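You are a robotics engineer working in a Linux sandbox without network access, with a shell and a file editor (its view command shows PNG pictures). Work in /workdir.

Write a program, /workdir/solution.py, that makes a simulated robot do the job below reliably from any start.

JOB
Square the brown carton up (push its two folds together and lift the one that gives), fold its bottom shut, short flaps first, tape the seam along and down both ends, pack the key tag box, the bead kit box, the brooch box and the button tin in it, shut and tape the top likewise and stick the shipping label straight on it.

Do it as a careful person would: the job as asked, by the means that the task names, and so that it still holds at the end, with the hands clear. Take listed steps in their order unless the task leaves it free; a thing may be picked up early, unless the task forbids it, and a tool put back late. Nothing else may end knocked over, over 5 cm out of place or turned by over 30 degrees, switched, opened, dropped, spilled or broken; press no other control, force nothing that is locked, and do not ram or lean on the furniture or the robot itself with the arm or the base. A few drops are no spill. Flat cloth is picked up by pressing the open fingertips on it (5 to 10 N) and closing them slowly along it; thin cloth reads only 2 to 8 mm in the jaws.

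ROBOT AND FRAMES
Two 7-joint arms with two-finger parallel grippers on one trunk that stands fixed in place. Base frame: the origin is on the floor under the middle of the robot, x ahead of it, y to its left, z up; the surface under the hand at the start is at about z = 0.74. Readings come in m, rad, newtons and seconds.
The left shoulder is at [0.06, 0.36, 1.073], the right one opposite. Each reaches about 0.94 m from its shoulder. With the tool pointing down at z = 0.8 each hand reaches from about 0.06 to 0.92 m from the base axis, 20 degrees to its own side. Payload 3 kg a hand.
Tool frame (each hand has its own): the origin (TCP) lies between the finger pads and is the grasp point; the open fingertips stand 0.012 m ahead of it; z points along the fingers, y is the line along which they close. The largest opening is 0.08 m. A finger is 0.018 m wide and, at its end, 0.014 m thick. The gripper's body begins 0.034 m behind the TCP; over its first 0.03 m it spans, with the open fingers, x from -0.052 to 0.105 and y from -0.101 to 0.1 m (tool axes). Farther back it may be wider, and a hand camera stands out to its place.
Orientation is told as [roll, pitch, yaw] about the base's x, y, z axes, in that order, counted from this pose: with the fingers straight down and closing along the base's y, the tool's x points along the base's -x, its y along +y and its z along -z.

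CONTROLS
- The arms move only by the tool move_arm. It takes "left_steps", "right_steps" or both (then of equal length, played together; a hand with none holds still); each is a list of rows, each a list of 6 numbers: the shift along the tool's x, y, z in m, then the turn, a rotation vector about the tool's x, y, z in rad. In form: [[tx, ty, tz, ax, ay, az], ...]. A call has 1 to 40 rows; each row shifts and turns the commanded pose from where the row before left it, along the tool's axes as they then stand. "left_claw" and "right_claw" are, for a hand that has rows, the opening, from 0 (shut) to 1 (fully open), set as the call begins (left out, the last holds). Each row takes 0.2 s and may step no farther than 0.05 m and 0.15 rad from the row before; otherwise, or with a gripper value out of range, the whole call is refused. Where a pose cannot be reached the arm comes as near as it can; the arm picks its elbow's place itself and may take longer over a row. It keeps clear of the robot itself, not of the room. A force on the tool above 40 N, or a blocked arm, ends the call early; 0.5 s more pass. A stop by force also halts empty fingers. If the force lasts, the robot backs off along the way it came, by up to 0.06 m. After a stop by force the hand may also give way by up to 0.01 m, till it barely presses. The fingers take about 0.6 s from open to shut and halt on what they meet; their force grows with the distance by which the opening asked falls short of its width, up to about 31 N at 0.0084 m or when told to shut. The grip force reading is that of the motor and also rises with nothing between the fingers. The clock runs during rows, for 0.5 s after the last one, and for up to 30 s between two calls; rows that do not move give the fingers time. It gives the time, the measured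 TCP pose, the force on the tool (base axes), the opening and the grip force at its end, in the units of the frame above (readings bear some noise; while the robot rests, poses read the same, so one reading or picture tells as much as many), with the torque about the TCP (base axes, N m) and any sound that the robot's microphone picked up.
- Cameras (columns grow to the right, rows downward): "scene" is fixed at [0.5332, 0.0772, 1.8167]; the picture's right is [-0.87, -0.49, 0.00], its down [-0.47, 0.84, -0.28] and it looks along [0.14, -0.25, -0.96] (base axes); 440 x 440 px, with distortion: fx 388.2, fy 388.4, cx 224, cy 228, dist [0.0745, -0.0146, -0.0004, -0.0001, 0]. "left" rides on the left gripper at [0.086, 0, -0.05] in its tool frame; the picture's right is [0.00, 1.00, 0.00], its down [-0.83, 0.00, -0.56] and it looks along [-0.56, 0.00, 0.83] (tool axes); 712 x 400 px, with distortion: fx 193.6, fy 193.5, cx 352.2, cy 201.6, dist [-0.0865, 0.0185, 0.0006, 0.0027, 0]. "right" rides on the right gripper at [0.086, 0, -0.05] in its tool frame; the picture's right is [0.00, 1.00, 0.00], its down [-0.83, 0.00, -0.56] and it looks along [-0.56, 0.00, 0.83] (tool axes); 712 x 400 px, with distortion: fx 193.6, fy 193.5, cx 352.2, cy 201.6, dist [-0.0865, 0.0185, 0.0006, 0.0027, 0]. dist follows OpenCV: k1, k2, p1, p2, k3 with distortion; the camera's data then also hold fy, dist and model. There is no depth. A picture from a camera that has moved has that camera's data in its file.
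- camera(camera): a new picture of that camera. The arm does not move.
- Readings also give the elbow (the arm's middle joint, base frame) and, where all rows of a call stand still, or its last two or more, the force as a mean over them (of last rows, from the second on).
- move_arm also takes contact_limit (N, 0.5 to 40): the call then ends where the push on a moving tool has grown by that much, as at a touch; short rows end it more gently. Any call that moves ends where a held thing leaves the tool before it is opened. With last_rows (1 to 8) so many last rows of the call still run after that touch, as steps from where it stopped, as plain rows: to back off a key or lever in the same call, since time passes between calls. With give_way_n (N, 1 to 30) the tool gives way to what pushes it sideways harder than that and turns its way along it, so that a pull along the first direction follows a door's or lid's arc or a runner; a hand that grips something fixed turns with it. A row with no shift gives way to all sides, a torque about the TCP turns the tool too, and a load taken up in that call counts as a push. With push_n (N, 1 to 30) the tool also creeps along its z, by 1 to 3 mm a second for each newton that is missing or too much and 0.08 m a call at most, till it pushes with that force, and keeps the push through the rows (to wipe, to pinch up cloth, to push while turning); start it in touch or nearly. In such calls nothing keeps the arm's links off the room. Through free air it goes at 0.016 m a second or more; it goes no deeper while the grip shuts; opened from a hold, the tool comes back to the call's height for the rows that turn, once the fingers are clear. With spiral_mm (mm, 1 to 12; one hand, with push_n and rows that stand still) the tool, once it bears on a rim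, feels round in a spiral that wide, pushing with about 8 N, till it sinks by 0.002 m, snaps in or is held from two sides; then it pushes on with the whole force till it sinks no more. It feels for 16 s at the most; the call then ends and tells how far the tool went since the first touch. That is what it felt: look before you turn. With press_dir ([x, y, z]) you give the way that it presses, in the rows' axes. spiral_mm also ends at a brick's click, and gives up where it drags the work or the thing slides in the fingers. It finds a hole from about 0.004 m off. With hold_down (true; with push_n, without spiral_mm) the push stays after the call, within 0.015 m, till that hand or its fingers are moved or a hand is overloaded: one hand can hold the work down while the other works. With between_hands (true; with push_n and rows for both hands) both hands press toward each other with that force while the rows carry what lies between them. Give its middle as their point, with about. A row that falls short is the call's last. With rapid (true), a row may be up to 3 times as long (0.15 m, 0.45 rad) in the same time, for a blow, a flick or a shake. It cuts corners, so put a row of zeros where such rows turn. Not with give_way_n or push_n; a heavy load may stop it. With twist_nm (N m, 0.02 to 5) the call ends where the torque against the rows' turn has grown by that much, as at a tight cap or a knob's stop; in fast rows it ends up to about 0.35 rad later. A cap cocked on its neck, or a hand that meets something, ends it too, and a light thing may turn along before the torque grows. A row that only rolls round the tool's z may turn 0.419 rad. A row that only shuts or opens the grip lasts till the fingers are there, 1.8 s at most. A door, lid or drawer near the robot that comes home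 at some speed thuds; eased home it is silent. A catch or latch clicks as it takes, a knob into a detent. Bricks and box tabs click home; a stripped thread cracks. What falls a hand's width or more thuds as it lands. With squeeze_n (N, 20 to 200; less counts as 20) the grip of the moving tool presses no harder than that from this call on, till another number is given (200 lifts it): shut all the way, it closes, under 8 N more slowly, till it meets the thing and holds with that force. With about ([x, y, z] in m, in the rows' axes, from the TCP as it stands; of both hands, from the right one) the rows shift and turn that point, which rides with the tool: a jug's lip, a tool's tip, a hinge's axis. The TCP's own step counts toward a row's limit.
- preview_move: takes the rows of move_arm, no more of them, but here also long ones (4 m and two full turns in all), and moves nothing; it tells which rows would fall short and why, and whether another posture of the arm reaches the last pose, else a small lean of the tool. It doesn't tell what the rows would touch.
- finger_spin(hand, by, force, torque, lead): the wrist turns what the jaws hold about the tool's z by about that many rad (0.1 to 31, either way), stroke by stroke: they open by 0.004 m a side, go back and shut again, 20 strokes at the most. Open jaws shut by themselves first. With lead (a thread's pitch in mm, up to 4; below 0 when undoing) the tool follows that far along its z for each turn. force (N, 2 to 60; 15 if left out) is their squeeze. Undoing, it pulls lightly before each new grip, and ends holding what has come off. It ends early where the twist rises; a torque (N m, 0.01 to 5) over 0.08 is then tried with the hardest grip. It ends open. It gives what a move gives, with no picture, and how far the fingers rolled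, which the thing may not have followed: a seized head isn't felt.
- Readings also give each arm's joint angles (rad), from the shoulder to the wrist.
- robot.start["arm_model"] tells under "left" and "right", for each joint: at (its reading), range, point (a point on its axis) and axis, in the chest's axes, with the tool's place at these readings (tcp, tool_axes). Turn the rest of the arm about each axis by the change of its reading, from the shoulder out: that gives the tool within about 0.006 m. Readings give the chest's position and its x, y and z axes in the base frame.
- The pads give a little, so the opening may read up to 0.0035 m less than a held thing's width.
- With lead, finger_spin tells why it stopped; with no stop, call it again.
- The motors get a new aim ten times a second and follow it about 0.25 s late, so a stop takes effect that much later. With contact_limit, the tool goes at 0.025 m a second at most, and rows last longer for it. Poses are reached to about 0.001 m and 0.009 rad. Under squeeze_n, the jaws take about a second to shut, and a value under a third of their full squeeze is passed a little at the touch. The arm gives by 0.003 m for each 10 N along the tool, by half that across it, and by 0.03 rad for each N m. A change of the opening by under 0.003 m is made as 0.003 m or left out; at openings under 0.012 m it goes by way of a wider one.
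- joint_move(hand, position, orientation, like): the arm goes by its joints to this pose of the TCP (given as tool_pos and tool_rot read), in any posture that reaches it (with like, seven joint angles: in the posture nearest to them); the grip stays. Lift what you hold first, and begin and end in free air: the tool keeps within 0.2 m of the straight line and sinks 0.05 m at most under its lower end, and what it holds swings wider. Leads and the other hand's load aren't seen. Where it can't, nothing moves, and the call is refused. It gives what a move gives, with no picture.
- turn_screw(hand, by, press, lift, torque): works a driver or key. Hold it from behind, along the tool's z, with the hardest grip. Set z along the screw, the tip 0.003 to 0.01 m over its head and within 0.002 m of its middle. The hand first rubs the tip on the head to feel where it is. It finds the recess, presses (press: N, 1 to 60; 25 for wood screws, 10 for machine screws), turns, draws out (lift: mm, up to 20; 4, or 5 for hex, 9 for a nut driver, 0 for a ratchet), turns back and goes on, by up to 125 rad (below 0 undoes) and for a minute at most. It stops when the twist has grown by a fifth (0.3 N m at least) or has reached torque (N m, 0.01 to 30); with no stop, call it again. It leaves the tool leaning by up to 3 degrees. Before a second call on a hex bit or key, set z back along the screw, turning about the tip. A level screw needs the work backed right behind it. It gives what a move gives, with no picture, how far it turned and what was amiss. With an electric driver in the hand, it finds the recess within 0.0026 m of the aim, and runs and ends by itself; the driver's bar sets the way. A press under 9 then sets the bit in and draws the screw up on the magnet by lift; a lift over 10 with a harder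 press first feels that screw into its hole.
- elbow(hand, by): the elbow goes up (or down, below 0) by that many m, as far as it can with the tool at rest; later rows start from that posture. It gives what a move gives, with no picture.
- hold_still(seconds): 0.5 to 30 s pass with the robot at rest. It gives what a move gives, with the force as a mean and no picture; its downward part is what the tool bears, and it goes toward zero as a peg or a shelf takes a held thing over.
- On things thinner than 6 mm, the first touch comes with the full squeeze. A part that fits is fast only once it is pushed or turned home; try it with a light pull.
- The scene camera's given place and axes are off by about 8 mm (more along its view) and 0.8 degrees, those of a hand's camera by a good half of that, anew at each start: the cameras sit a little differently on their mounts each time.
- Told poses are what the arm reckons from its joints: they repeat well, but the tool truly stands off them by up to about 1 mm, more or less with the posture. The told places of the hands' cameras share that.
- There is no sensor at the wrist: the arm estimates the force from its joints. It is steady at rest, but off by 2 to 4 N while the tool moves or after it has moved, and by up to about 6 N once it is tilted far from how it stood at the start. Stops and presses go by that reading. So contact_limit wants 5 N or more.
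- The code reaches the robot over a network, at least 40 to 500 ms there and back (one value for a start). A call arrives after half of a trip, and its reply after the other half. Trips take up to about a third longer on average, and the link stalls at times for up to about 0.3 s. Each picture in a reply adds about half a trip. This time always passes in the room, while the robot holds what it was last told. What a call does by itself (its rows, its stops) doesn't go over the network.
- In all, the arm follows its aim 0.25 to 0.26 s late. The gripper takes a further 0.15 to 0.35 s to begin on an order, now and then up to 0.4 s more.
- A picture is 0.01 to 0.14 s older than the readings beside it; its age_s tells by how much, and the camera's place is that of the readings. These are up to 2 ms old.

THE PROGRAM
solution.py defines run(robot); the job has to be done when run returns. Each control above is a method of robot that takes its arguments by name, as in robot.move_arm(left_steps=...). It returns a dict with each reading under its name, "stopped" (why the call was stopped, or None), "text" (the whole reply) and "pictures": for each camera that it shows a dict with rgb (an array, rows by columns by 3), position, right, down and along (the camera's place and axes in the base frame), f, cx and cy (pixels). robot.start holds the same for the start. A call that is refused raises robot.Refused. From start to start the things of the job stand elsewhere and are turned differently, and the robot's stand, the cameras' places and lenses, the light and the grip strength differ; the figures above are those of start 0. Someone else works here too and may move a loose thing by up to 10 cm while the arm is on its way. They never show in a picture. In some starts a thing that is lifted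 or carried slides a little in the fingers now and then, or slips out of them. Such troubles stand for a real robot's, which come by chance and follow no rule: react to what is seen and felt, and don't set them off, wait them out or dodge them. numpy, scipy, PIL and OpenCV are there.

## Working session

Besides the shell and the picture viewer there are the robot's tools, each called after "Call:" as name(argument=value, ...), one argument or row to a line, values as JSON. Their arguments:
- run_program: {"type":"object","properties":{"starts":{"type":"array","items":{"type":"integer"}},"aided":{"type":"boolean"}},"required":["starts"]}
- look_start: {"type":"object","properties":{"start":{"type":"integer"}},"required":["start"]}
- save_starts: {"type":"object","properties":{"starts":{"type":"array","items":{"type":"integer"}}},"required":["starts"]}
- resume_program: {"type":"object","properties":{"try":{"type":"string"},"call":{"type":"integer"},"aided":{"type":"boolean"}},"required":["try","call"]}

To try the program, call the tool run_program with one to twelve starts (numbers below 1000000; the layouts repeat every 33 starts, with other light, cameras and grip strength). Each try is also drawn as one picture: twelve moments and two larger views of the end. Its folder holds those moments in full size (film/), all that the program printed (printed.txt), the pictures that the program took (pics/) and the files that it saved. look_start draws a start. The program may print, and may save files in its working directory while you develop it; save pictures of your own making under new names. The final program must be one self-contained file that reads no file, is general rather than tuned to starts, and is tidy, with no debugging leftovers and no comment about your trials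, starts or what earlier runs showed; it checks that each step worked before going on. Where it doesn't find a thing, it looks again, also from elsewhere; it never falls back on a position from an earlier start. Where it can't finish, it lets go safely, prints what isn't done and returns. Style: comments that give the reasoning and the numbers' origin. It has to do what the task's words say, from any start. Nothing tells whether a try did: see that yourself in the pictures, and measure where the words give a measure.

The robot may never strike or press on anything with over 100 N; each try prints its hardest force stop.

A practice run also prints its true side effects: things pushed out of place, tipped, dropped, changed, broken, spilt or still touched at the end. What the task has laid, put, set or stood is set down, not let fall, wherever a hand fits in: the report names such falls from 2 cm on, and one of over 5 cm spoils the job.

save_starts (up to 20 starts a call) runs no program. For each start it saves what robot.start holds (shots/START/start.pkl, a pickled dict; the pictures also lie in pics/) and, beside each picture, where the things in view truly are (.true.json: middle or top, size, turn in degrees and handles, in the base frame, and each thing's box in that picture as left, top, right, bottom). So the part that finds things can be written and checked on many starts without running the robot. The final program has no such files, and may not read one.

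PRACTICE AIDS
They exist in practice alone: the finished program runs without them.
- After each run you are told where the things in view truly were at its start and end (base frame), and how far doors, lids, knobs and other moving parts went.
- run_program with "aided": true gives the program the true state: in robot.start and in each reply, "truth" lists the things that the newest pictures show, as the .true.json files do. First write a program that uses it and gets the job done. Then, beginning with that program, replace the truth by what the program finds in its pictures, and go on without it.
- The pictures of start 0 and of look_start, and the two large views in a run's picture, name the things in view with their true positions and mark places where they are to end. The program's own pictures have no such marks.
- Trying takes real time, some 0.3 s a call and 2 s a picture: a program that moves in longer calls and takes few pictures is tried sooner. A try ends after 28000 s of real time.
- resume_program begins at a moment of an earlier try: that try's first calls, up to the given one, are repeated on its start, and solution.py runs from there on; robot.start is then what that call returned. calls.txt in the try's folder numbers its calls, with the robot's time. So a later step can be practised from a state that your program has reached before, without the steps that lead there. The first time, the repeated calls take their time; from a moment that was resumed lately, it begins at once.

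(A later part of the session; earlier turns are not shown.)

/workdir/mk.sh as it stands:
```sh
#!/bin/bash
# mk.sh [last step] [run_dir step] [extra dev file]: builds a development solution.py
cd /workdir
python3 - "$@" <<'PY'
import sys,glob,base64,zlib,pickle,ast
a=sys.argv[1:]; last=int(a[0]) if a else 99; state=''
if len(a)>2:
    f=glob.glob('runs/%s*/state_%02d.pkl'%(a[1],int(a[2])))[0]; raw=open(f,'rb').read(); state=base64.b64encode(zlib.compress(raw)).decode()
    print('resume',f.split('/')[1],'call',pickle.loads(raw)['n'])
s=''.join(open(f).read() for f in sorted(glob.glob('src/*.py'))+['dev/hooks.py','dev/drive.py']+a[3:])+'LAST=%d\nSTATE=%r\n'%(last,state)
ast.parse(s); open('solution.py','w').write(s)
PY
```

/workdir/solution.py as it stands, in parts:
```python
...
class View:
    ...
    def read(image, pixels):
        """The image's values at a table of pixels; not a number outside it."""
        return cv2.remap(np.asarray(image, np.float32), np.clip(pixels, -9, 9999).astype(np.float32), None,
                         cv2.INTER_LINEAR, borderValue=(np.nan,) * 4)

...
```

```bash
cd /workdir && cat src/d_eyes.py
```

```text
# ---------------------------------------------------------------- seeing
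# A colour is told by its tint: the logarithms of red over green and of blue over green, less the table's.
# That takes out shade and the camera's colour cast. The tints below were measured on the things.

TINTS = {'table': (0, 0), 'white': (0.125, -0.13), 'brown': (0.34, -0.445), 'green': (-0.15, -0.23),
         'purple': (0.29, 0.23), 'pink': (0.45, 0.01), 'yellow': (0.23, -0.545), 'red': (1.13, -0.23),
         'orange': (0.58, -1.12)}
CELL = 0.005
GRID = np.stack(np.meshgrid(np.arange(0.3, 1.1, CELL), np.arange(-0.85, 0.6, CELL), indexing='ij'), -1)
PADS = vec(0, 0.0325, 0.1018)           # the middle between the open fingers' pads in a rightly set camera's frame
CUBE = np.array([(x, y, z) for x in (-1, 1) for y in (-1, 1) for z in (-1, 1)])


def block(frame, middle, half):
    return at(frame, middle + CUBE * half)


def drum(frame, middle, radius, half):
    return at(frame, [middle + vec(radius * cosd(a), radius * sind(a), z) for a in range(0, 360, 15)
                      for z in (-half, half)])


def carton_shape(box, skew=0., upper=(0, 0, 0, 0), lower=(0, 0, 0, 0)):
    """The walls and flaps, with the end walls turned by `skew` and the flaps folded in by those angles."""
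    panels, across = [], vec(sind(skew), cosd(skew), 0)
    for (x, y), *folds in zip(FLAPS.values(), upper, lower):
        middle = vec(x * (END - CARD / 2), 0, 0) + y * (SIDE - CARD / 2) * across
        along, half = (across, SIDE) if x else (vec(1, 0, 0), END)
        outward = np.cross(along, UP) * (x or -y)
        panels.append(block(box @ pose(middle, axes(UP, along)), 0, (half, CARD / 2, HGT / 2)))
        for fold, up in zip(folds, (UP, -UP)):
            flap = pose(middle + up * HGT / 2, axes(up * cosd(fold) - outward * sind(fold), along))
            panels.append(block(box @ flap, UP * FLAP / 2, (half - CARD, CARD / 2, FLAP / 2)))
    return panels


def flat_shape(flat):
    """The walls, and the flaps, which are a little narrower. It rests 2 degrees open, which lifts the right fold."""
    fold, crease, gap = (LEN + WID) / 2, (LEN - WID) / 2, WID * sind(2)
    return [at(flat, [(x, y, z) for y in (-half, half) for x, z in (
        (-fold - beyond, 0), (-fold - beyond, 2 * CARD), (-crease, 2 * CARD + gap), (fold + beyond, 2 * CARD + gap),
        (fold + beyond, gap), (crease, 0))]) for beyond, half in ((0.002, HGT / 2), (-0.001, HGT / 2 + FLAP))]


def gun_shape(gun):
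    return [block(gun, vec(-0.0865, -0.0165, 0), (0.0665, 0.011, 0.014)),
            drum(gun, ROLL, ROLL_RADIUS, 0.025)]


class View:
    """A picture from a hand's camera."""

    def __init__(self, hand, picture, mounts, table=None):
        self.hand, self.mounts, self.found = hand, mounts, {}
        self.told = pose(picture['position'], axes(picture['along'], picture['right']))
        self.focal, self.middle = vec(picture['f'], picture['fy']), vec(picture['cx'], picture['cy'])
        self.lens = picture['dist']
        logs = np.log(cv2.GaussianBlur(np.asarray(picture['rgb'], np.float32), (0, 0), 0.7) + 4)
        colours = np.dstack([logs[..., 0] - logs[..., 1], logs[..., 2] - logs[..., 1], logs.mean(2)])
        if table is None:
            # The table is the bluest of what fills much of the middle of the work area.
            seen = self.read(colours, self.pixels(np.insert(GRID[52:110, 50:250], 2, TABLE, 2))).reshape(-1, 3)
            seen = seen[np.isfinite(seen[:, 0])]
            table = np.median(seen[seen[:, 1] - seen[:, 0] > np.median(seen[:, 1] - seen[:, 0])], 0)
        self.table, self.tint, self.light = table, (colours - table)[..., :2], np.exp(colours[..., 2] - table[2])

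    def bearings(self, points, mounts=None):
        """Where the points lie on a plane 1 m before the camera."""
        mount = (mounts or self.mounts)[self.hand]
        local = at(inv(self.told @ placed(PADS + mount[:3], Rotation.from_rotvec(mount[3:]).as_matrix(), PADS)), points)
        return local[..., :2] / np.maximum(local[..., 2:], 1e-3)

    def pixels(self, points, mounts=None):
        x, y = np.moveaxis(self.bearings(points, mounts), -1, 0)
        k1, k2, p1, p2, k3 = self.lens
        r2 = x * x + y * y
        gain = 1 + r2 * (k1 + r2 * (k2 + r2 * k3))
        return self.middle + self.focal * np.stack([x * gain + 2 * p1 * x * y + p2 * (r2 + 2 * x * x),
                                                    y * gain + 2 * p2 * x * y + p1 * (r2 + 2 * y * y)], -1)

    @staticmethod
    def read(image, pixels):
        """The image's values at a table of pixels; not a number outside it."""
        return cv2.remap(np.asarray(image, np.float32), np.clip(pixels, -9, 9999).astype(np.float32), None,
                         cv2.INTER_LINEAR, borderValue=(np.nan,) * 4)

    def shows(self, colour):
        """Where the picture is nearer to that colour than to any other."""
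        if not self.found:
            nearest = np.argmin([((self.tint - tint) ** 2).sum(2) for tint in TINTS.values()], 0)
            self.found = {name: nearest == i for i, name in enumerate(TINTS)}
            # Black has any tint. It is told from shade by being less than half as bright as things near it.
            self.found['black'] = self.light < 0.42 * ndimage.maximum_filter(self.light, 41)
        return self.found[colour]

    def toward(self, *colours):
        """How far each pixel lies on the way from the table's colour to one of those."""
        return np.max([self.tint @ vec(*TINTS[name]) / np.sum(np.square(TINTS[name])) for name in colours], 0)

    def outline(self, solids):
        """Points on the outline of convex solids, as weights of their corners, and the outward directions."""
        corners, first = np.vstack(solids), np.cumsum([0] + [len(solid) for solid in solids])
        plane = self.bearings(corners) * self.focal
        hulls = [n + cv2.convexHull(plane[n:m].astype(np.float32), returnPoints=False)[:, 0]
                 for n, m in zip(first, first[1:])]
        begin, end = np.concatenate(hulls), np.concatenate([np.roll(hull, -1) for hull in hulls])
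        lengths = np.linalg.norm(plane[end] - plane[begin], axis=1) + 1e-9
        outward = (plane[end] - plane[begin])[:, ::-1] * (1, -1) / lengths[:, None]
        counts = np.minimum(np.round(lengths / 4), 60).astype(int)
        edge = np.repeat(np.arange(len(begin)), counts)
        share = ((np.arange(len(edge)) - np.repeat(np.cumsum(counts) - counts, counts) + 0.5) / counts[edge])[:, None]
        ends = np.eye(len(corners))[begin[edge]], np.eye(len(corners))[end[edge]]
        weights = (1 - share) * ends[0] + share * ends[1]
        # A point is on the outline if the place 1.5 pixels outside it lies in no solid.
        beyond = (self.bearings(weights @ corners) * self.focal + 1.5 * outward[edge]) @ outward.T
        beyond -= (plane[begin] * outward).sum(1)
        free = (np.maximum.reduceat(beyond, np.cumsum([0] + [len(hull) for hull in hulls[:-1]]), 1) > 0).all(1)
        way = self.pixels((weights + 0.01 * (ends[1] - ends[0])) @ corners) - self.pixels(weights @ corners)
        return weights[free], (way[:, ::-1] * (1, -1) / np.linalg.norm(way + 1e-12, axis=1)[:, None])[free]

    def edges(self, solids, evidence, reach):
        """Seeks the edge, where `evidence` falls from 1 to 0, within `reach` steps of each outline point. A step
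        is a pixel, or 0.002 m where that is more. Gives the points' weights, their outward steps, by how many
        of those the edges lie out, and how many were sought."""
        weights, outward = self.outline(solids)
        if not len(weights):
            return weights, outward, np.zeros(0), 0
        points, steps = weights @ np.vstack(solids), np.arange(-reach - 3, reach + 4)
        zoom = np.maximum(1, 0.002 * self.focal[0] / np.linalg.norm(points - self.told[:3, 3], axis=1))[:, None]
        profile = self.read(evidence, self.pixels(points)[:, None] + (outward * zoom)[:, None] * steps[:, None])
        stretch = np.lib.stride_tricks.sliding_window_view(profile, 6, 1)
        inner, here, after, outer = stretch[..., :3].max(2), stretch[..., 2], stretch[..., 3], stretch[..., 3:].min(2)
        half = (inner + outer) / 2
        crossing = (inner > 0.65) & (here >= half) & (after < half) & (outer < 0.3 * np.maximum(inner, 1))
        offsets = np.where(crossing, steps[2:-3] + (here - half) / np.where(crossing, here - after, 1), np.inf)
        offsets = offsets[np.arange(len(offsets)), np.abs(offsets).argmin(1)]
        hit = np.isfinite(offsets)
        return weights[hit], (outward / zoom)[hit], offsets[hit], np.isfinite(profile[:, reach + 3]).sum()


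def fit(views, evidence, shape, guess, doubt, reaches=(16, 10, 6, 4, 3, 2), calibrate=False):
    """Changes the numbers `guess`, each uncertain by its `doubt`, till the outline of shape(numbers) lies on the
    edges in the views. Gives the numbers and the share of the outline that lies within a pixel of an edge.
    One more number is fitted, the fringe that blur adds to an outline, and on demand the cameras' mounts."""
    mounts, size = views[0].mounts, len(guess)
    if calibrate:
        guess, doubt = np.r_[(guess, *mounts.values())], np.r_[doubt, np.tile(np.repeat((0.0002, 0.006), 3), 2)]
    guess, doubt = np.r_[guess, 0], np.r_[doubt, 0.2]
    numbers, support = guess, 0.

    def mounted(trial):
        return dict(zip(HANDS, trial[size:-1].reshape(2, 6))) if calibrate else mounts

    def outwardness(trial):
        corners = np.vstack(shape(trial[:size]))
        return trial[-1] + np.concatenate([(view.pixels(weights @ corners, mounted(trial)) * outward).sum(1)
                                           for view, (weights, outward, _, _) in zip(views, found)])

    for reach in reaches:
        solids = shape(numbers[:size])
        found = [view.edges(solids, image, reach) for view, image in zip(views, evidence)]
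        offsets, before = np.concatenate([edges[2] for edges in found]) - numbers[-1], outwardness(numbers)
        if len(offsets) < 8:
            return numbers[:size], 0.
        slopes = np.column_stack([(outwardness(numbers + step) - before) * 100 for step in np.diag(doubt / 100)])
        change = np.zeros(len(numbers))
        for _ in range(6):
            # Edges far off the outline belong to something else, and weigh little.
            weighted = slopes.T / (1 + ((offsets - slopes @ change) / (reach / 4)) ** 2)
            change = np.linalg.solve(weighted @ slopes + np.eye(len(numbers)),
                                     weighted @ offsets - (numbers - guess) / doubt)
        numbers = numbers + change * doubt
        mounts.update(mounted(numbers))
        support = np.sum(np.abs(offsets - slopes @ change) < 1) / sum(edges[3] for edges in found)
    return numbers[:size], support


def best_fit(views, evidence, shape, guesses, doubt):
    tried = [fit(views, evidence, shape, guess, doubt, (16, 8, 4, 2)) for guess in guesses]
    return fit(views, evidence, shape, max(tried, key=lambda result: result[1])[0], doubt, (4, 3, 2))


def share_of(views, colours, height):
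    """For each place of GRID at that height, the share of the views that show one of the colours there."""
    layers = []
    for view in views:
        pixels = view.pixels(np.insert(GRID, 2, height, 2))
        aside, down = np.moveaxis((pixels - view.middle) / view.focal, -1, 0)
        hidden = (down > 0.28) & (np.abs(aside) > 0.28) | (down > 0.8)      # by the open fingers, by the hand
        hidden |= np.linalg.norm(GRID - view.told[:2, 3], axis=2) > 0.65     # too far off to tell
        layers.append(np.where(hidden, np.nan, view.read(np.any([view.shows(name) for name in colours], 0), pixels)))
    return np.nansum(layers, 0) / np.maximum(np.isfinite(layers).sum(0), 1)


def camera_shift(views):
    """How far the camera of these views sits off its told place. What is dark in all of them is the pads of the
    open fingers, 0.08 m apart; their inner and upper edges give the middle between them."""
    light, view, corners = np.max([view.light for view in views], 0), views[0], []
    for side in (-1, 1):
        left, top = (view.middle + (88 * side - 42, 35)).astype(int)
        window = light[top:top + 100, left:left + 85]
        rows, columns = np.nonzero(largest(ndimage.binary_opening(window < 1.45 * np.percentile(window, 6), iterations=2)))
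        corners.append((left + side * (side * columns).min(), top + rows.min()))
    rays = cv2.undistortPoints(((corners - view.middle) / view.focal)[:, None], np.eye(3), np.array(view.lens))[:, 0]
    shift = PADS - 0.08 / (rays[1, 0] - rays[0, 0]) * np.r_[rays.mean(0), 1]
    return shift if np.linalg.norm(shift) < 0.018 and abs(rays[1, 1] - rays[0, 1]) < 0.02 else np.zeros(3)


def largest(mask):
    parts = ndimage.label(mask)[0]
    return parts == np.bincount(parts[mask], minlength=2)[1:].argmax() + 1


def find_table(views):
    """The places of GRID on the table. What lies on it may cut its bare surface into several parts."""
    parts = ndimage.label(ndimage.binary_opening(share_of(views, ['table'], TABLE) > 0.45, iterations=3))[0]
    bare = (parts > 0) & (np.bincount(parts.ravel())[parts] * CELL ** 2 > 0.015)
    hull = cv2.convexHull(np.argwhere(bare)[:, ::-1].astype(np.int32))
    return cv2.fillConvexPoly(np.zeros(bare.shape, np.uint8), hull, 1) > 0


def find_leaflet(views, table):
    """The room that the leaflet takes, as a box, if there is one. All views agree on white along its foot."""
    white = (share_of(views, ['white'], TABLE) > 0.75) & ndimage.binary_erosion(table, iterations=4)
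    foot = GRID[ndimage.binary_opening(white, np.ones((2, 20)))]        # longer than any label on the goods
    if not len(foot):
        return []
    low, high = foot.min(0), foot.max(0)
    frame = pose((low[0], (low[1] + high[1]) / 2, TABLE), turn((0, 1, 0), 15))      # it leans back
    return [(frame @ pose((0.15, 0, 0.2)), (0.15, (high[1] - low[1]) / 2, 0.25))]


def patches(views, colour, height, size):
    return ndimage.gaussian_filter(share_of(views, [colour], height), 0.4 * size / CELL)


def peaks(score, region):
    """The two or three places that score best in the region or up to 0.04 m outside it."""
    tops = (score == ndimage.maximum_filter(score, 15)) & ndimage.binary_dilation(region, iterations=8)
    best = np.argsort(-score[tops])[:3]
    return [place for place, value in zip(GRID[tops][best], score[tops][best]) if value >= 0.2 * score[tops].max()]


def located(views, evidence, shape, height, guesses, least, calibrate=False):
    """The level pose at that height in which a rigid shape fits the views, or None if it has less support than
    `least`. Many views agree less well than one, but they don't agree by chance either, so less is asked of them."""
    def placed_shape(numbers):
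        return shape(level(*numbers[:2], height, numbers[2]))
    if not guesses:
        return None
    numbers, support = best_fit(views, evidence, placed_shape, guesses, (0.03, 0.03, 20))
    if calibrate and support > 0.1:
        numbers, support = fit(views, evidence, placed_shape, numbers, (0.03, 0.03, 20), calibrate=True)
    return level(*numbers[:2], height, numbers[2]) if support >= least / len(views) ** 0.25 else None


def find_flat(views, table, calibrate=False):
    evidence = [view.toward('brown') for view in views]
    places = peaks(patches(views, 'brown', TABLE + 0.01, 0.25), table)[:1]
    flat = located(views, evidence, flat_shape, TABLE,
                   [(*place, yaw) for place in places for yaw in range(-180, 0, 15)], 0.15)
    if flat is None:
        return None

    # The dark slits between the upper flaps lie a short wall's width from the fold that gives.
    def slit_light(frame):
        points = at(frame, [[((WID - LEN) / 2 + x, y, 0.012) for x in sweep(-0.008, 0.008, 0.001)]
                            for y in (-0.11, -0.09, -0.07, 0.07, 0.09, 0.11)])
        lines = np.vstack([view.read(view.light, view.pixels(points)) for view in views])
        return np.nanmean(lines.min(1) / lines.max(1))
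    flat = min((flat, flat @ level(0, 0, 0, 180)), key=slit_light)
    return located(views, evidence, flat_shape, TABLE, [(*flat[:2, 3], heading(flat[:3, 0]))], 0.3, calibrate)


def find_good(views, table, name):
    colour, half = GOODS[name]
    places = peaks(patches(views, colour, TABLE + 1.6 * half[2], 2 * half[0]), table)
    if name == 'button tin':
        # The tin's side mirrors the table; only the yellow paper on its lid stands out.
        return located(views, [view.toward(colour) for view in views],
                       lambda tin: [drum(tin, UP * half[2], 0.0235, 0.0003)], TABLE + half[2],
                       [(*place, 0) for place in places], 0.6)
    return located(views, [np.linalg.norm(view.tint, axis=2) / 0.24 for view in views],
                   lambda good: [block(good, 0, half)], TABLE + half[2],
                   [(*place, yaw) for place in places for yaw in range(-90, 90, 20)], 0.6)


def find_gun(views, table):
    rolls = peaks(patches(views, 'orange', TABLE + 0.04, 0.11) * patches(views, 'red', TABLE + 0.055, 0.07), table)
    guesses = [(*(roll - (turn(UP, yaw) @ ROLL)[:2]), yaw) for roll in rolls[:1] for yaw in range(-180, 180, 15)]
    return located(views, [1.3 * view.toward('red', 'orange') for view in views], gun_shape, TABLE + GUN_MIDDLE,
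                   guesses, 0.42)


def find_label(views, table):
    """The label on its feeder, with x running away from the robot: the feeder holds the near end out."""
    blank, dark = patches(views, 'white', LABEL_HEIGHT, 0.05), patches(views, 'black', LABEL_HEIGHT, 0.11)
    places = peaks(blank ** 3 * dark ** 1.5, table)
    # Closing the print up leaves a blank sheet, and the feeder has a third of the paper's brightness.
    sheets = [ndimage.grey_closing(view.light, 3) for view in views]
    evidence = [(sheet / ndimage.maximum_filter(sheet, 15) - 0.33) / 0.67 for sheet in sheets]
    return located(views, evidence, lambda frame: [block(frame, 0, (*LABEL, 0.0002))], LABEL_HEIGHT,
                   [(*place, yaw) for place in places for yaw in range(-75, 90, 15)], 0.5)


def find_carton(views, frame_of, guess, uppers, lower):
    """The squared-up carton near the level pose `guess`; frame_of(level pose, skew) gives the box's frame, and
    `uppers` are the ways in which the upper flaps may stand. Gives level pose, skew and the flaps' angles, or None."""
    def shape(numbers):
        return carton_shape(frame_of(level(*numbers[:2], guess[2, 3], numbers[2]), numbers[3]), numbers[3],
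                            numbers[4:], lower)
    evidence, doubt = [view.toward('brown') for view in views], (0.03, 0.03, 15, 8, 5, 5, 5, 5)
    firsts = [np.r_[guess[:2, 3], heading(guess[:3, 0]), 0, upper] for upper in uppers]
    numbers, support = max((fit(views, evidence, shape, first, doubt) for first in firsts), key=lambda result: result[1])
    if support < 0.4:
        shifts = [(x, y, 0, 0, 0, 0, 0, 0) for x in sweep(-0.1, 0.1, 0.05) for y in sweep(-0.1, 0.1, 0.05)]
        numbers, support = best_fit(views, evidence, shape, [first + shift for first in firsts for shift in shifts], doubt)
    return (level(*numbers[:2], guess[2, 3], numbers[2]), numbers[3], numbers[4:]) if support >= 0.3 else None


def taped(view, box, end):
    """Whether tape lies on both sides of that half of the seam and runs down that end. It is less blue than the card."""
    line = [(end * x, TOP) for x in sweep(0, 0.1, 0.01)] + [(end * END, TOP - z) for z in sweep(0.01, 0.035, 0.005)]
    points = at(box, [[(x, y, z) for x, z in line] for y in (-0.008, 0.008, -0.05, 0.05)])
    blue = view.read(view.tint[..., 1], view.pixels(points))
    return np.mean(blue[:2] < blue[2:] - 0.15) > 0.85


def in_box(view, box, name):
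    """Whether a view from above shows the colour of one of the goods within the box's rim, on 3 square centimetres."""
    x, y = np.meshgrid(sweep(-0.1, 0.1, 0.001), sweep(-0.07, 0.07, 0.001))
    layer = view.read(view.shows(GOODS[name][0]), view.pixels(at(box, np.dstack([x, y, 0 * x + HGT / 2]))))
    return ndimage.binary_opening(layer > 0.5, iterations=1).sum() > 150


def on_feeder(view, label):
    """Whether the label is still in its place. The bare feeder is half as bright as the table, the paper is brighter."""
    points = [[(x, y, 0) for x in sweep(-0.02, 0.05, 0.005)] for y in sweep(-0.03, 0.03, 0.005)]
    return np.nanmedian(view.read(view.light, view.pixels(at(label, points)))) > 0.8


def find_stuck_label(views, goal):
    """The label on the box. Paper and print are bluer than card and tape."""
    card, paper = TINTS['brown'][1], TINTS['white'][1]
    return located(views, [np.clip((view.tint[..., 1] - card) / (paper - card), 0, 1) for view in views],
                   lambda frame: [block(frame, 0, (*LABEL, 0.0002))], goal[2, 3], [(*goal[:2, 3], heading(goal[:3, 0]))], 0.5)
```

```bash
cd /workdir && ./mk.sh && python3 -c "import ast;ast.parse(open('solution.py').read())" && cat lg.sh
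```

```text
#!/bin/bash
# lg.sh [start] [grep pattern] [width]
N=$(ls /workdir/runs | sort | tail -1 | cut -d_ -f1)
for R in /workdir/runs/${N}_start${1:-*}; do echo "== $R"; grep -E "${2:-.}" $R/log.txt | cut -c1-${3:-190}; done; date
```

Call:
run_program(
  starts=[18,19,22,4],
  aided=true,
)

```text
start 18: the program ran to its end; ended at 1250 s after 559 calls; force stops 0; side effects: order carton back bottom is still touched; order carton front bottom is still touched; picture: runs/108_start18/film.png
truly, at the start (base frame, m): key tag box middle [0.496, 0.105, 0.754], turned 123.0 degrees; brown carton inside top [0.709, -0.038, 0.818], turned -177.0 degrees; bead kit box middle [0.536, 0.214, 0.757], turned 97.0 degrees; brooch box middle [0.605, 0.191, 0.756], turned 95.0 degrees; button tin middle [0.641, 0.284, 0.754], turned -106.0 degrees; shipping label middle [0.76, 0.14, 0.815], turned -90.0 degrees; brown carton back top flap middle [0.566, -0.178, 0.751], turned to 0.0 degrees (shut 90.0, open 0.0); brown carton back wall middle [0.562, -0.089, 0.751], turned to 178.0 degrees (shut 90.0, open 0.0); brown carton back bottom flap middle [0.557, 0.0, 0.751], turned to 0.0 degrees (shut 90.0, open 0.0); brown carton right bottom flap middle [0.522, -0.006, 0.744], turned to -0.0 degrees (shut 90.0, open 0.0); brown carton front top flap middle [0.715, -0.171, 0.742], turned to 0.0 degrees (shut 90.0, open 0.0); label feeder middle [0.786, 0.14, 0.777], turned -90.0 degrees; brown carton left top flap middle [0.75, -0.165, 0.748], turned to 0.0 degrees (shut 90.0, open 0.0); brown carton left wall middle [0.746, -0.08, 0.748], turned to 2.0 degrees (shut 90.0, open 0.0); brown carton front bottom flap middle [0.707, 0.007, 0.742],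 turned to 0.0 degrees (shut 90.0, open 0.0); red tape gun middle [0.639, -0.456, 0.769], turned 10.0 degrees
truly, at the end (base frame, m): brown carton middle [0.476, -0.143, 0.866], turned -53.0 degrees; key tag box middle [0.64, 0.379, 0.754], turned 180.0 degrees; brown carton inside top [0.538, -0.097, 0.911], turned -53.0 degrees; bead kit box middle [0.52, 0.441, 0.757], turned 180.0 degrees; brooch box middle [0.542, 0.34, 0.756], turned 90.0 degrees; button tin middle [0.641, 0.284, 0.754], turned -106.0 degrees; shipping label middle [0.76, 0.14, 0.815], turned -90.0 degrees; brown carton left bottom flap middle [0.494, -0.038, 0.913], turned to 90.0 degrees (shut 90.0, open 0.0); brown carton left wall middle [0.471, -0.008, 0.866], turned to 89.8 degrees (shut 90.0, open 0.0); brown carton front bottom flap middle [0.507, -0.12, 0.917], turned to 90.3 degrees (shut 90.0, open 0.0); brown carton back bottom flap middle [0.569, -0.074, 0.917], turned to 90.3 degrees (shut 90.0, open 0.0); brown carton back wall middle [0.599, -0.051, 0.866], turned to 90.2 degrees (shut 90.0, open 0.0); brown carton left top flap middle [0.471, -0.008, 0.782], turned to -0.0 degrees (shut 90.0, open 0.0); brown carton right bottom flap middle [0.582, -0.156, 0.913], turned to 90.0 degrees (shut 90.0, open 0.0); brown carton front top flap middle [0.477, -0.142, 0.778], turned to 1.6 degrees (shut 90.0, open 0.0); brown carton back top flap middle [0.6, -0.051, 0.778], turned to -0.7 degrees (shut 90.0, open 0.0)
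truly, parts that move: brown carton back top flap turns from 90 (shut) to 0 (open) degrees: 0 at the start, -1.2 to 2 on the way, -0.7 at the end; brown carton back wall turns from 90 (shut) to 0 (open) degrees: 178 at the start, 45 to 178 on the way, 90.2 at the end; brown carton back bottom flap turns from 90 (shut) to 0 (open) degrees: 0 at the start, -0.8 to 90.3 on the way, 90.3 at the end; brown carton right bottom flap turns from 90 (shut) to 0 (open) degrees: -0 at the start, -0.1 to 149.7 on the way, 90 at the end; brown carton front top flap turns from 90 (shut) to 0 (open) degrees: 0 at the start, -0.1 to 2.3 on the way, 1.6 at the end; brown carton left top flap turns from 90 (shut) to 0 (open) degrees: 0 at the start, 0 to 0 on the way, -0 at the end; brown carton left wall turns from 90 (shut) to 0 (open) degrees: 2 at the start, 2 to 135 on the way, 89.8 at the end; brown carton front bottom flap turns from 90 (shut) to 0 (open) degrees: 0 at the start, 0 to 90.3 on the way, 90.3 at the end
Trouble in making room: what was held has left the hand
Trouble in taping the bottom: the tape does not hold
Trouble in taping the bottom: the tape does not hold
GAVE UP taping the bottom Slipped('what was held has left the hand')

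start 19: the program ran to its end; ended at 741 s after 324 calls; force stops 0; side effects: order carton back bottom is still touched; order carton front bottom is still touched; picture: runs/108_start19/film.png
truly, at the start (base frame, m): brown carton middle [0.616, -0.253, 0.742], turned -77.0 degrees; key tag box middle [0.531, -0.008, 0.754], turned -65.0 degrees; brown carton inside top [0.572, -0.263, 0.818], turned -77.0 degrees; bead kit box middle [0.541, 0.203, 0.757], turned -135.0 degrees; brooch box middle [0.617, 0.103, 0.756], turned -2.0 degrees; button tin middle [0.64, -0.046, 0.754], turned -79.0 degrees; shipping label middle [0.82, -0.062, 0.815], turned -71.0 degrees; brown carton left bottom flap middle [0.525, -0.238, 0.748], turned to 0.0 degrees (shut 90.0, open 0.0); brown carton front bottom flap middle [0.529, -0.273, 0.742], turned to 0.0 degrees (shut 90.0, open 0.0); brown carton back bottom flap middle [0.563, -0.419, 0.751], turned to 0.0 degrees (shut 90.0, open 0.0); brown carton left wall middle [0.608, -0.219, 0.748], turned to 2.0 degrees (shut 90.0, open 0.0); brown carton back wall middle [0.65, -0.399, 0.751], turned to 178.0 degrees (shut 90.0, open 0.0); label feeder middle [0.844, -0.053, 0.777], turned -71.0 degrees; brown carton left top flap middle [0.69, -0.199, 0.748], turned to 0.0 degrees (shut 90.0, open 0.0); brown carton front top flap middle [0.702, -0.233, 0.742], turned to 0.0 degrees (shut 90.0, open 0.0); brown carton back top flap middle [0.736, -0.378, 0.751], turned to 0.0 degrees (shut 90.0, open 0.0)
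truly, at the end (base frame, m): brown carton middle [0.525, -0.152, 0.866], turned -49.0 degrees; key tag box middle [0.663, 0.239, 0.754], turned 0.0 degrees; brown carton inside top [0.583, -0.102, 0.911], turned -49.0 degrees; bead kit box middle [0.54, 0.24, 0.757], turned -180.0 degrees; brooch box middle [0.779, 0.219, 0.756], turned -90.0 degrees; button tin middle [0.783, 0.119, 0.754], turned -79.0 degrees; shipping label middle [0.82, -0.062, 0.815], turned -71.0 degrees; brown carton left bottom flap middle [0.536, -0.046, 0.913], turned to 90.0 degrees (shut 90.0, open 0.0); brown carton left wall middle [0.511, -0.017, 0.866], turned to 89.7 degrees (shut 90.0, open 0.0); brown carton front bottom flap middle [0.554, -0.127, 0.917], turned to 90.2 degrees (shut 90.0, open 0.0); brown carton back bottom flap middle [0.613, -0.077, 0.917], turned to 90.3 degrees (shut 90.0, open 0.0); brown carton back wall middle [0.642, -0.052, 0.866], turned to 90.3 degrees (shut 90.0, open 0.0); brown carton left top flap middle [0.511, -0.017, 0.782], turned to 0.0 degrees (shut 90.0, open 0.0); brown carton right bottom flap middle [0.632, -0.158, 0.912], turned to 91.2 degrees (shut 90.0, open 0.0); brown carton front top flap middle [0.526, -0.151, 0.778], turned to 1.1 degrees (shut 90.0, open 0.0); brown carton back top flap middle [0.642, -0.052, 0.778], turned to 0.1 degrees (shut 90.0, open 0.0)
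truly, parts that move: brown carton left bottom flap turns from 90 (shut) to 0 (open) degrees: 0 at the start, 0 to 149.7 on the way, 90 at the end; brown carton front bottom flap turns from 90 (shut) to 0 (open) degrees: 0 at the start, 0 to 90.3 on the way, 90.2 at the end; brown carton back bottom flap turns from 90 (shut) to 0 (open) degrees: 0 at the start, -1.1 to 90.4 on the way, 90.3 at the end; brown carton left wall turns from 90 (shut) to 0 (open) degrees: 2 at the start, 2 to 135 on the way, 89.7 at the end; brown carton back wall turns from 90 (shut) to 0 (open) degrees: 178 at the start, 45 to 178 on the way, 90.3 at the end; brown carton left top flap turns from 90 (shut) to 0 (open) degrees: 0 at the start, 0 to 0 on the way, 0 at the end; brown carton front top flap turns from 90 (shut) to 0 (open) degrees: 0 at the start, 0 to 2.1 on the way, 1.1 at the end; brown carton back top flap turns from 90 (shut) to 0 (open) degrees: 0 at the start, 0 to 2 on the way, 0.1 at the end
Trouble in taping the bottom: what was held has left the hand
Trouble in taping the bottom: the right hand feels nothing where the carton should be
GAVE UP taping the bottom Slipped('what was held has left the hand')

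start 22: the program ran to its end; ended at 1442 s after 592 calls; force stops 0; side effects: none; picture: runs/108_start22/film.png
truly, at the start (base frame, m): brown carton middle [0.625, -0.259, 0.742], turned -107.0 degrees; key tag box middle [0.592, -0.057, 0.754], turned -94.0 degrees; brown carton inside top [0.582, -0.246, 0.818], turned -107.0 degrees; bead kit box middle [0.511, -0.003, 0.757], turned 90.0 degrees; brooch box middle [0.635, 0.088, 0.756], turned 129.0 degrees; button tin middle [0.708, -0.091, 0.754], turned 103.0 degrees; shipping label middle [0.803, -0.114, 0.815], turned -88.0 degrees; brown carton back bottom flap middle [0.496, -0.377, 0.751], turned to 0.0 degrees (shut 90.0, open 0.0); brown carton back wall middle [0.581, -0.402, 0.751], turned to 178.0 degrees (shut 90.0, open 0.0); brown carton back top flap middle [0.666, -0.428, 0.751], turned to 0.0 degrees (shut 90.0, open 0.0); brown carton front bottom flap middle [0.54, -0.233, 0.742], turned to 0.0 degrees (shut 90.0, open 0.0); red tape gun middle [0.658, -0.61, 0.769], turned 15.0 degrees; brown carton left bottom flap middle [0.554, -0.201, 0.748], turned to 0.0 degrees (shut 90.0, open 0.0); brown carton left wall middle [0.635, -0.225, 0.748], turned to 2.0 degrees (shut 90.0, open 0.0); brown carton front top flap middle [0.71, -0.285, 0.742], turned to 0.0 degrees (shut 90.0, open 0.0); brown carton left top flap middle [0.716, -0.25, 0.748], turned to 0.0 degrees (shut 90.0, open 0.0)
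truly, at the end (base frame, m): brown carton middle [0.507, -0.162, 0.866], turned -51.0 degrees; key tag box middle [0.781, 0.1, 0.754], turned -180.0 degrees; brown carton inside top [0.567, -0.114, 0.911], turned -51.0 degrees; bead kit box middle [0.52, 0.24, 0.757], turned -180.0 degrees; brooch box middle [0.679, 0.2, 0.756], turned 90.0 degrees; button tin middle [0.779, 0.2, 0.754], turned 103.0 degrees; shipping label middle [0.803, -0.114, 0.815], turned -88.0 degrees; brown carton right bottom flap middle [0.614, -0.172, 0.913], turned to 90.0 degrees (shut 90.0, open 0.0); brown carton front bottom flap middle [0.537, -0.138, 0.917], turned to 90.3 degrees (shut 90.0, open 0.0); brown carton right wall middle [0.637, -0.202, 0.866], turned to 89.1 degrees (shut 90.0, open 0.0); brown carton back bottom flap middle [0.599, -0.091, 0.917], turned to 90.3 degrees (shut 90.0, open 0.0); brown carton left bottom flap middle [0.521, -0.057, 0.913], turned to 90.0 degrees (shut 90.0, open 0.0); brown carton back wall middle [0.628, -0.068, 0.866], turned to 90.9 degrees (shut 90.0, open 0.0); brown carton right top flap middle [0.637, -0.202, 0.782], turned to 0.3 degrees (shut 90.0, open 0.0); brown carton left wall middle [0.498, -0.027, 0.866], turned to 89.1 degrees (shut 90.0, open 0.0); brown carton front top flap middle [0.508, -0.161, 0.778], turned to 1.5 degrees (shut 90.0, open 0.0)
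truly, parts that move: brown carton back bottom flap turns from 90 (shut) to 0 (open) degrees: 0 at the start, -0.9 to 90.3 on the way, 90.3 at the end; brown carton back wall turns from 90 (shut) to 0 (open) degrees: 178 at the start, 45 to 178 on the way, 90.9 at the end; brown carton back top flap turns from 90 (shut) to 0 (open) degrees: 0 at the start, -1.3 to 2.5 on the way, -0.7 at the end; brown carton front bottom flap turns from 90 (shut) to 0 (open) degrees: 0 at the start, -0.1 to 90.4 on the way, 90.3 at the end; brown carton left bottom flap turns from 90 (shut) to 0 (open) degrees: 0 at the start, 0 to 148.6 on the way, 90 at the end; brown carton left wall turns from 90 (shut) to 0 (open) degrees: 2 at the start, 2 to 135 on the way, 89.1 at the end; brown carton front top flap turns from 90 (shut) to 0 (open) degrees: 0 at the start, -0.6 to 2.2 on the way, 1.5 at the end; brown carton left top flap turns from 90 (shut) to 0 (open) degrees: 0 at the start, 0 to 0 on the way, 0 at the end
Trouble in taping the bottom: the tape does not hold
Trouble in taping the bottom: the tape does not hold
GAVE UP taping the bottom Trouble('the tape does not hold')

start 4: the program ran to its end; ended at 726 s after 363 calls; force stops 0; side effects: order carton back bottom is still touched; order carton front bottom is still touched; picture: runs/108_start4/film.png
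truly, at the start (base frame, m): brown carton middle [0.578, -0.154, 0.742], turned -99.0 degrees; key tag box middle [0.502, 0.026, 0.754], turned -16.0 degrees; brown carton inside top [0.533, -0.147, 0.818], turned -99.0 degrees; bead kit box middle [0.46, 0.125, 0.757], turned -90.0 degrees; brooch box middle [0.652, 0.025, 0.756], turned 80.0 degrees; button tin middle [0.568, 0.123, 0.754], turned 123.0 degrees; shipping label middle [0.746, 0.017, 0.815], turned -105.0 degrees; brown carton back wall middle [0.554, -0.302, 0.751], turned to 178.0 degrees (shut 90.0, open 0.0); brown carton back top flap middle [0.642, -0.316, 0.751], turned to 0.0 degrees (shut 90.0, open 0.0); brown carton back bottom flap middle [0.467, -0.288, 0.751], turned to 0.0 degrees (shut 90.0, open 0.0); brown carton front top flap middle [0.665, -0.168, 0.742], turned to 0.0 degrees (shut 90.0, open 0.0); brown carton left wall middle [0.583, -0.119, 0.748], turned to 2.0 degrees (shut 90.0, open 0.0); brown carton front bottom flap middle [0.49, -0.14, 0.742], turned to 0.0 degrees (shut 90.0, open 0.0); brown carton left top flap middle [0.667, -0.132, 0.748], turned to 0.0 degrees (shut 90.0, open 0.0); label feeder middle [0.771, 0.01, 0.777], turned -105.0 degrees; red tape gun middle [0.596, -0.574, 0.769], turned 10.0 degrees
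truly, at the end (base frame, m): brown carton middle [0.473, -0.149, 0.866], turned -52.0 degrees; key tag box middle [0.494, 0.26, 0.754], turned 0.0 degrees; brown carton inside top [0.534, -0.102, 0.911], turned -52.0 degrees; bead kit box middle [0.454, 0.36, 0.757], turned 0.0 degrees; brooch box middle [0.722, 0.2, 0.756], turned 90.0 degrees; button tin middle [0.628, 0.22, 0.754], turned 120.0 degrees; shipping label middle [0.746, 0.017, 0.815], turned -105.0 degrees; brown carton left bottom flap middle [0.489, -0.044, 0.913], turned to 90.0 degrees (shut 90.0, open 0.0); brown carton left wall middle [0.465, -0.014, 0.866], turned to 89.6 degrees (shut 90.0, open 0.0); brown carton front bottom flap middle [0.503, -0.126, 0.917], turned to 90.3 degrees (shut 90.0, open 0.0); brown carton back bottom flap middle [0.565, -0.079, 0.917], turned to 90.3 degrees (shut 90.0, open 0.0); brown carton back wall middle [0.595, -0.055, 0.866], turned to 90.4 degrees (shut 90.0, open 0.0); brown carton left top flap middle [0.465, -0.014, 0.782], turned to -0.0 degrees (shut 90.0, open 0.0); brown carton right bottom flap middle [0.58, -0.16, 0.913], turned to 90.0 degrees (shut 90.0, open 0.0); brown carton front top flap middle [0.474, -0.149, 0.778], turned to 0.9 degrees (shut 90.0, open 0.0); brown carton back top flap middle [0.595, -0.055, 0.778], turned to 0.5 degrees (shut 90.0, open 0.0)
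truly, parts that move: brown carton back wall turns from 90 (shut) to 0 (open) degrees: 178 at the start, 45 to 178 on the way, 90.4 at the end; brown carton back top flap turns from 90 (shut) to 0 (open) degrees: 0 at the start, -1.1 to 2.1 on the way, 0.5 at the end; brown carton back bottom flap turns from 90 (shut) to 0 (open) degrees: 0 at the start, -1.4 to 90.3 on the way, 90.3 at the end; brown carton front top flap turns from 90 (shut) to 0 (open) degrees: 0 at the start, -0.2 to 2.1 on the way, 0.9 at the end; brown carton left wall turns from 90 (shut) to 0 (open) degrees: 2 at the start, 2 to 135 on the way, 89.6 at the end; brown carton front bottom flap turns from 90 (shut) to 0 (open) degrees: 0 at the start, -0.4 to 90.3 on the way, 90.3 at the end; brown carton left top flap turns from 90 (shut) to 0 (open) degrees: 0 at the start, 0 to 0 on the way, -0 at the end; brown carton left bottom flap turns from 90 (shut) to 0 (open) degrees: 0 at the start, 0 to 150.6 on the way, 90 at the end
Trouble in making room: what was held has left the hand
Trouble in making room: what was held has left the hand
Trouble in folding the bottom: a finger has come down on the rim
Trouble in taping the bottom: what was held has left the hand
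Trouble in taping the bottom: what was held has left the hand
GAVE UP taping the bottom Slipped('what was held has left the hand')
```

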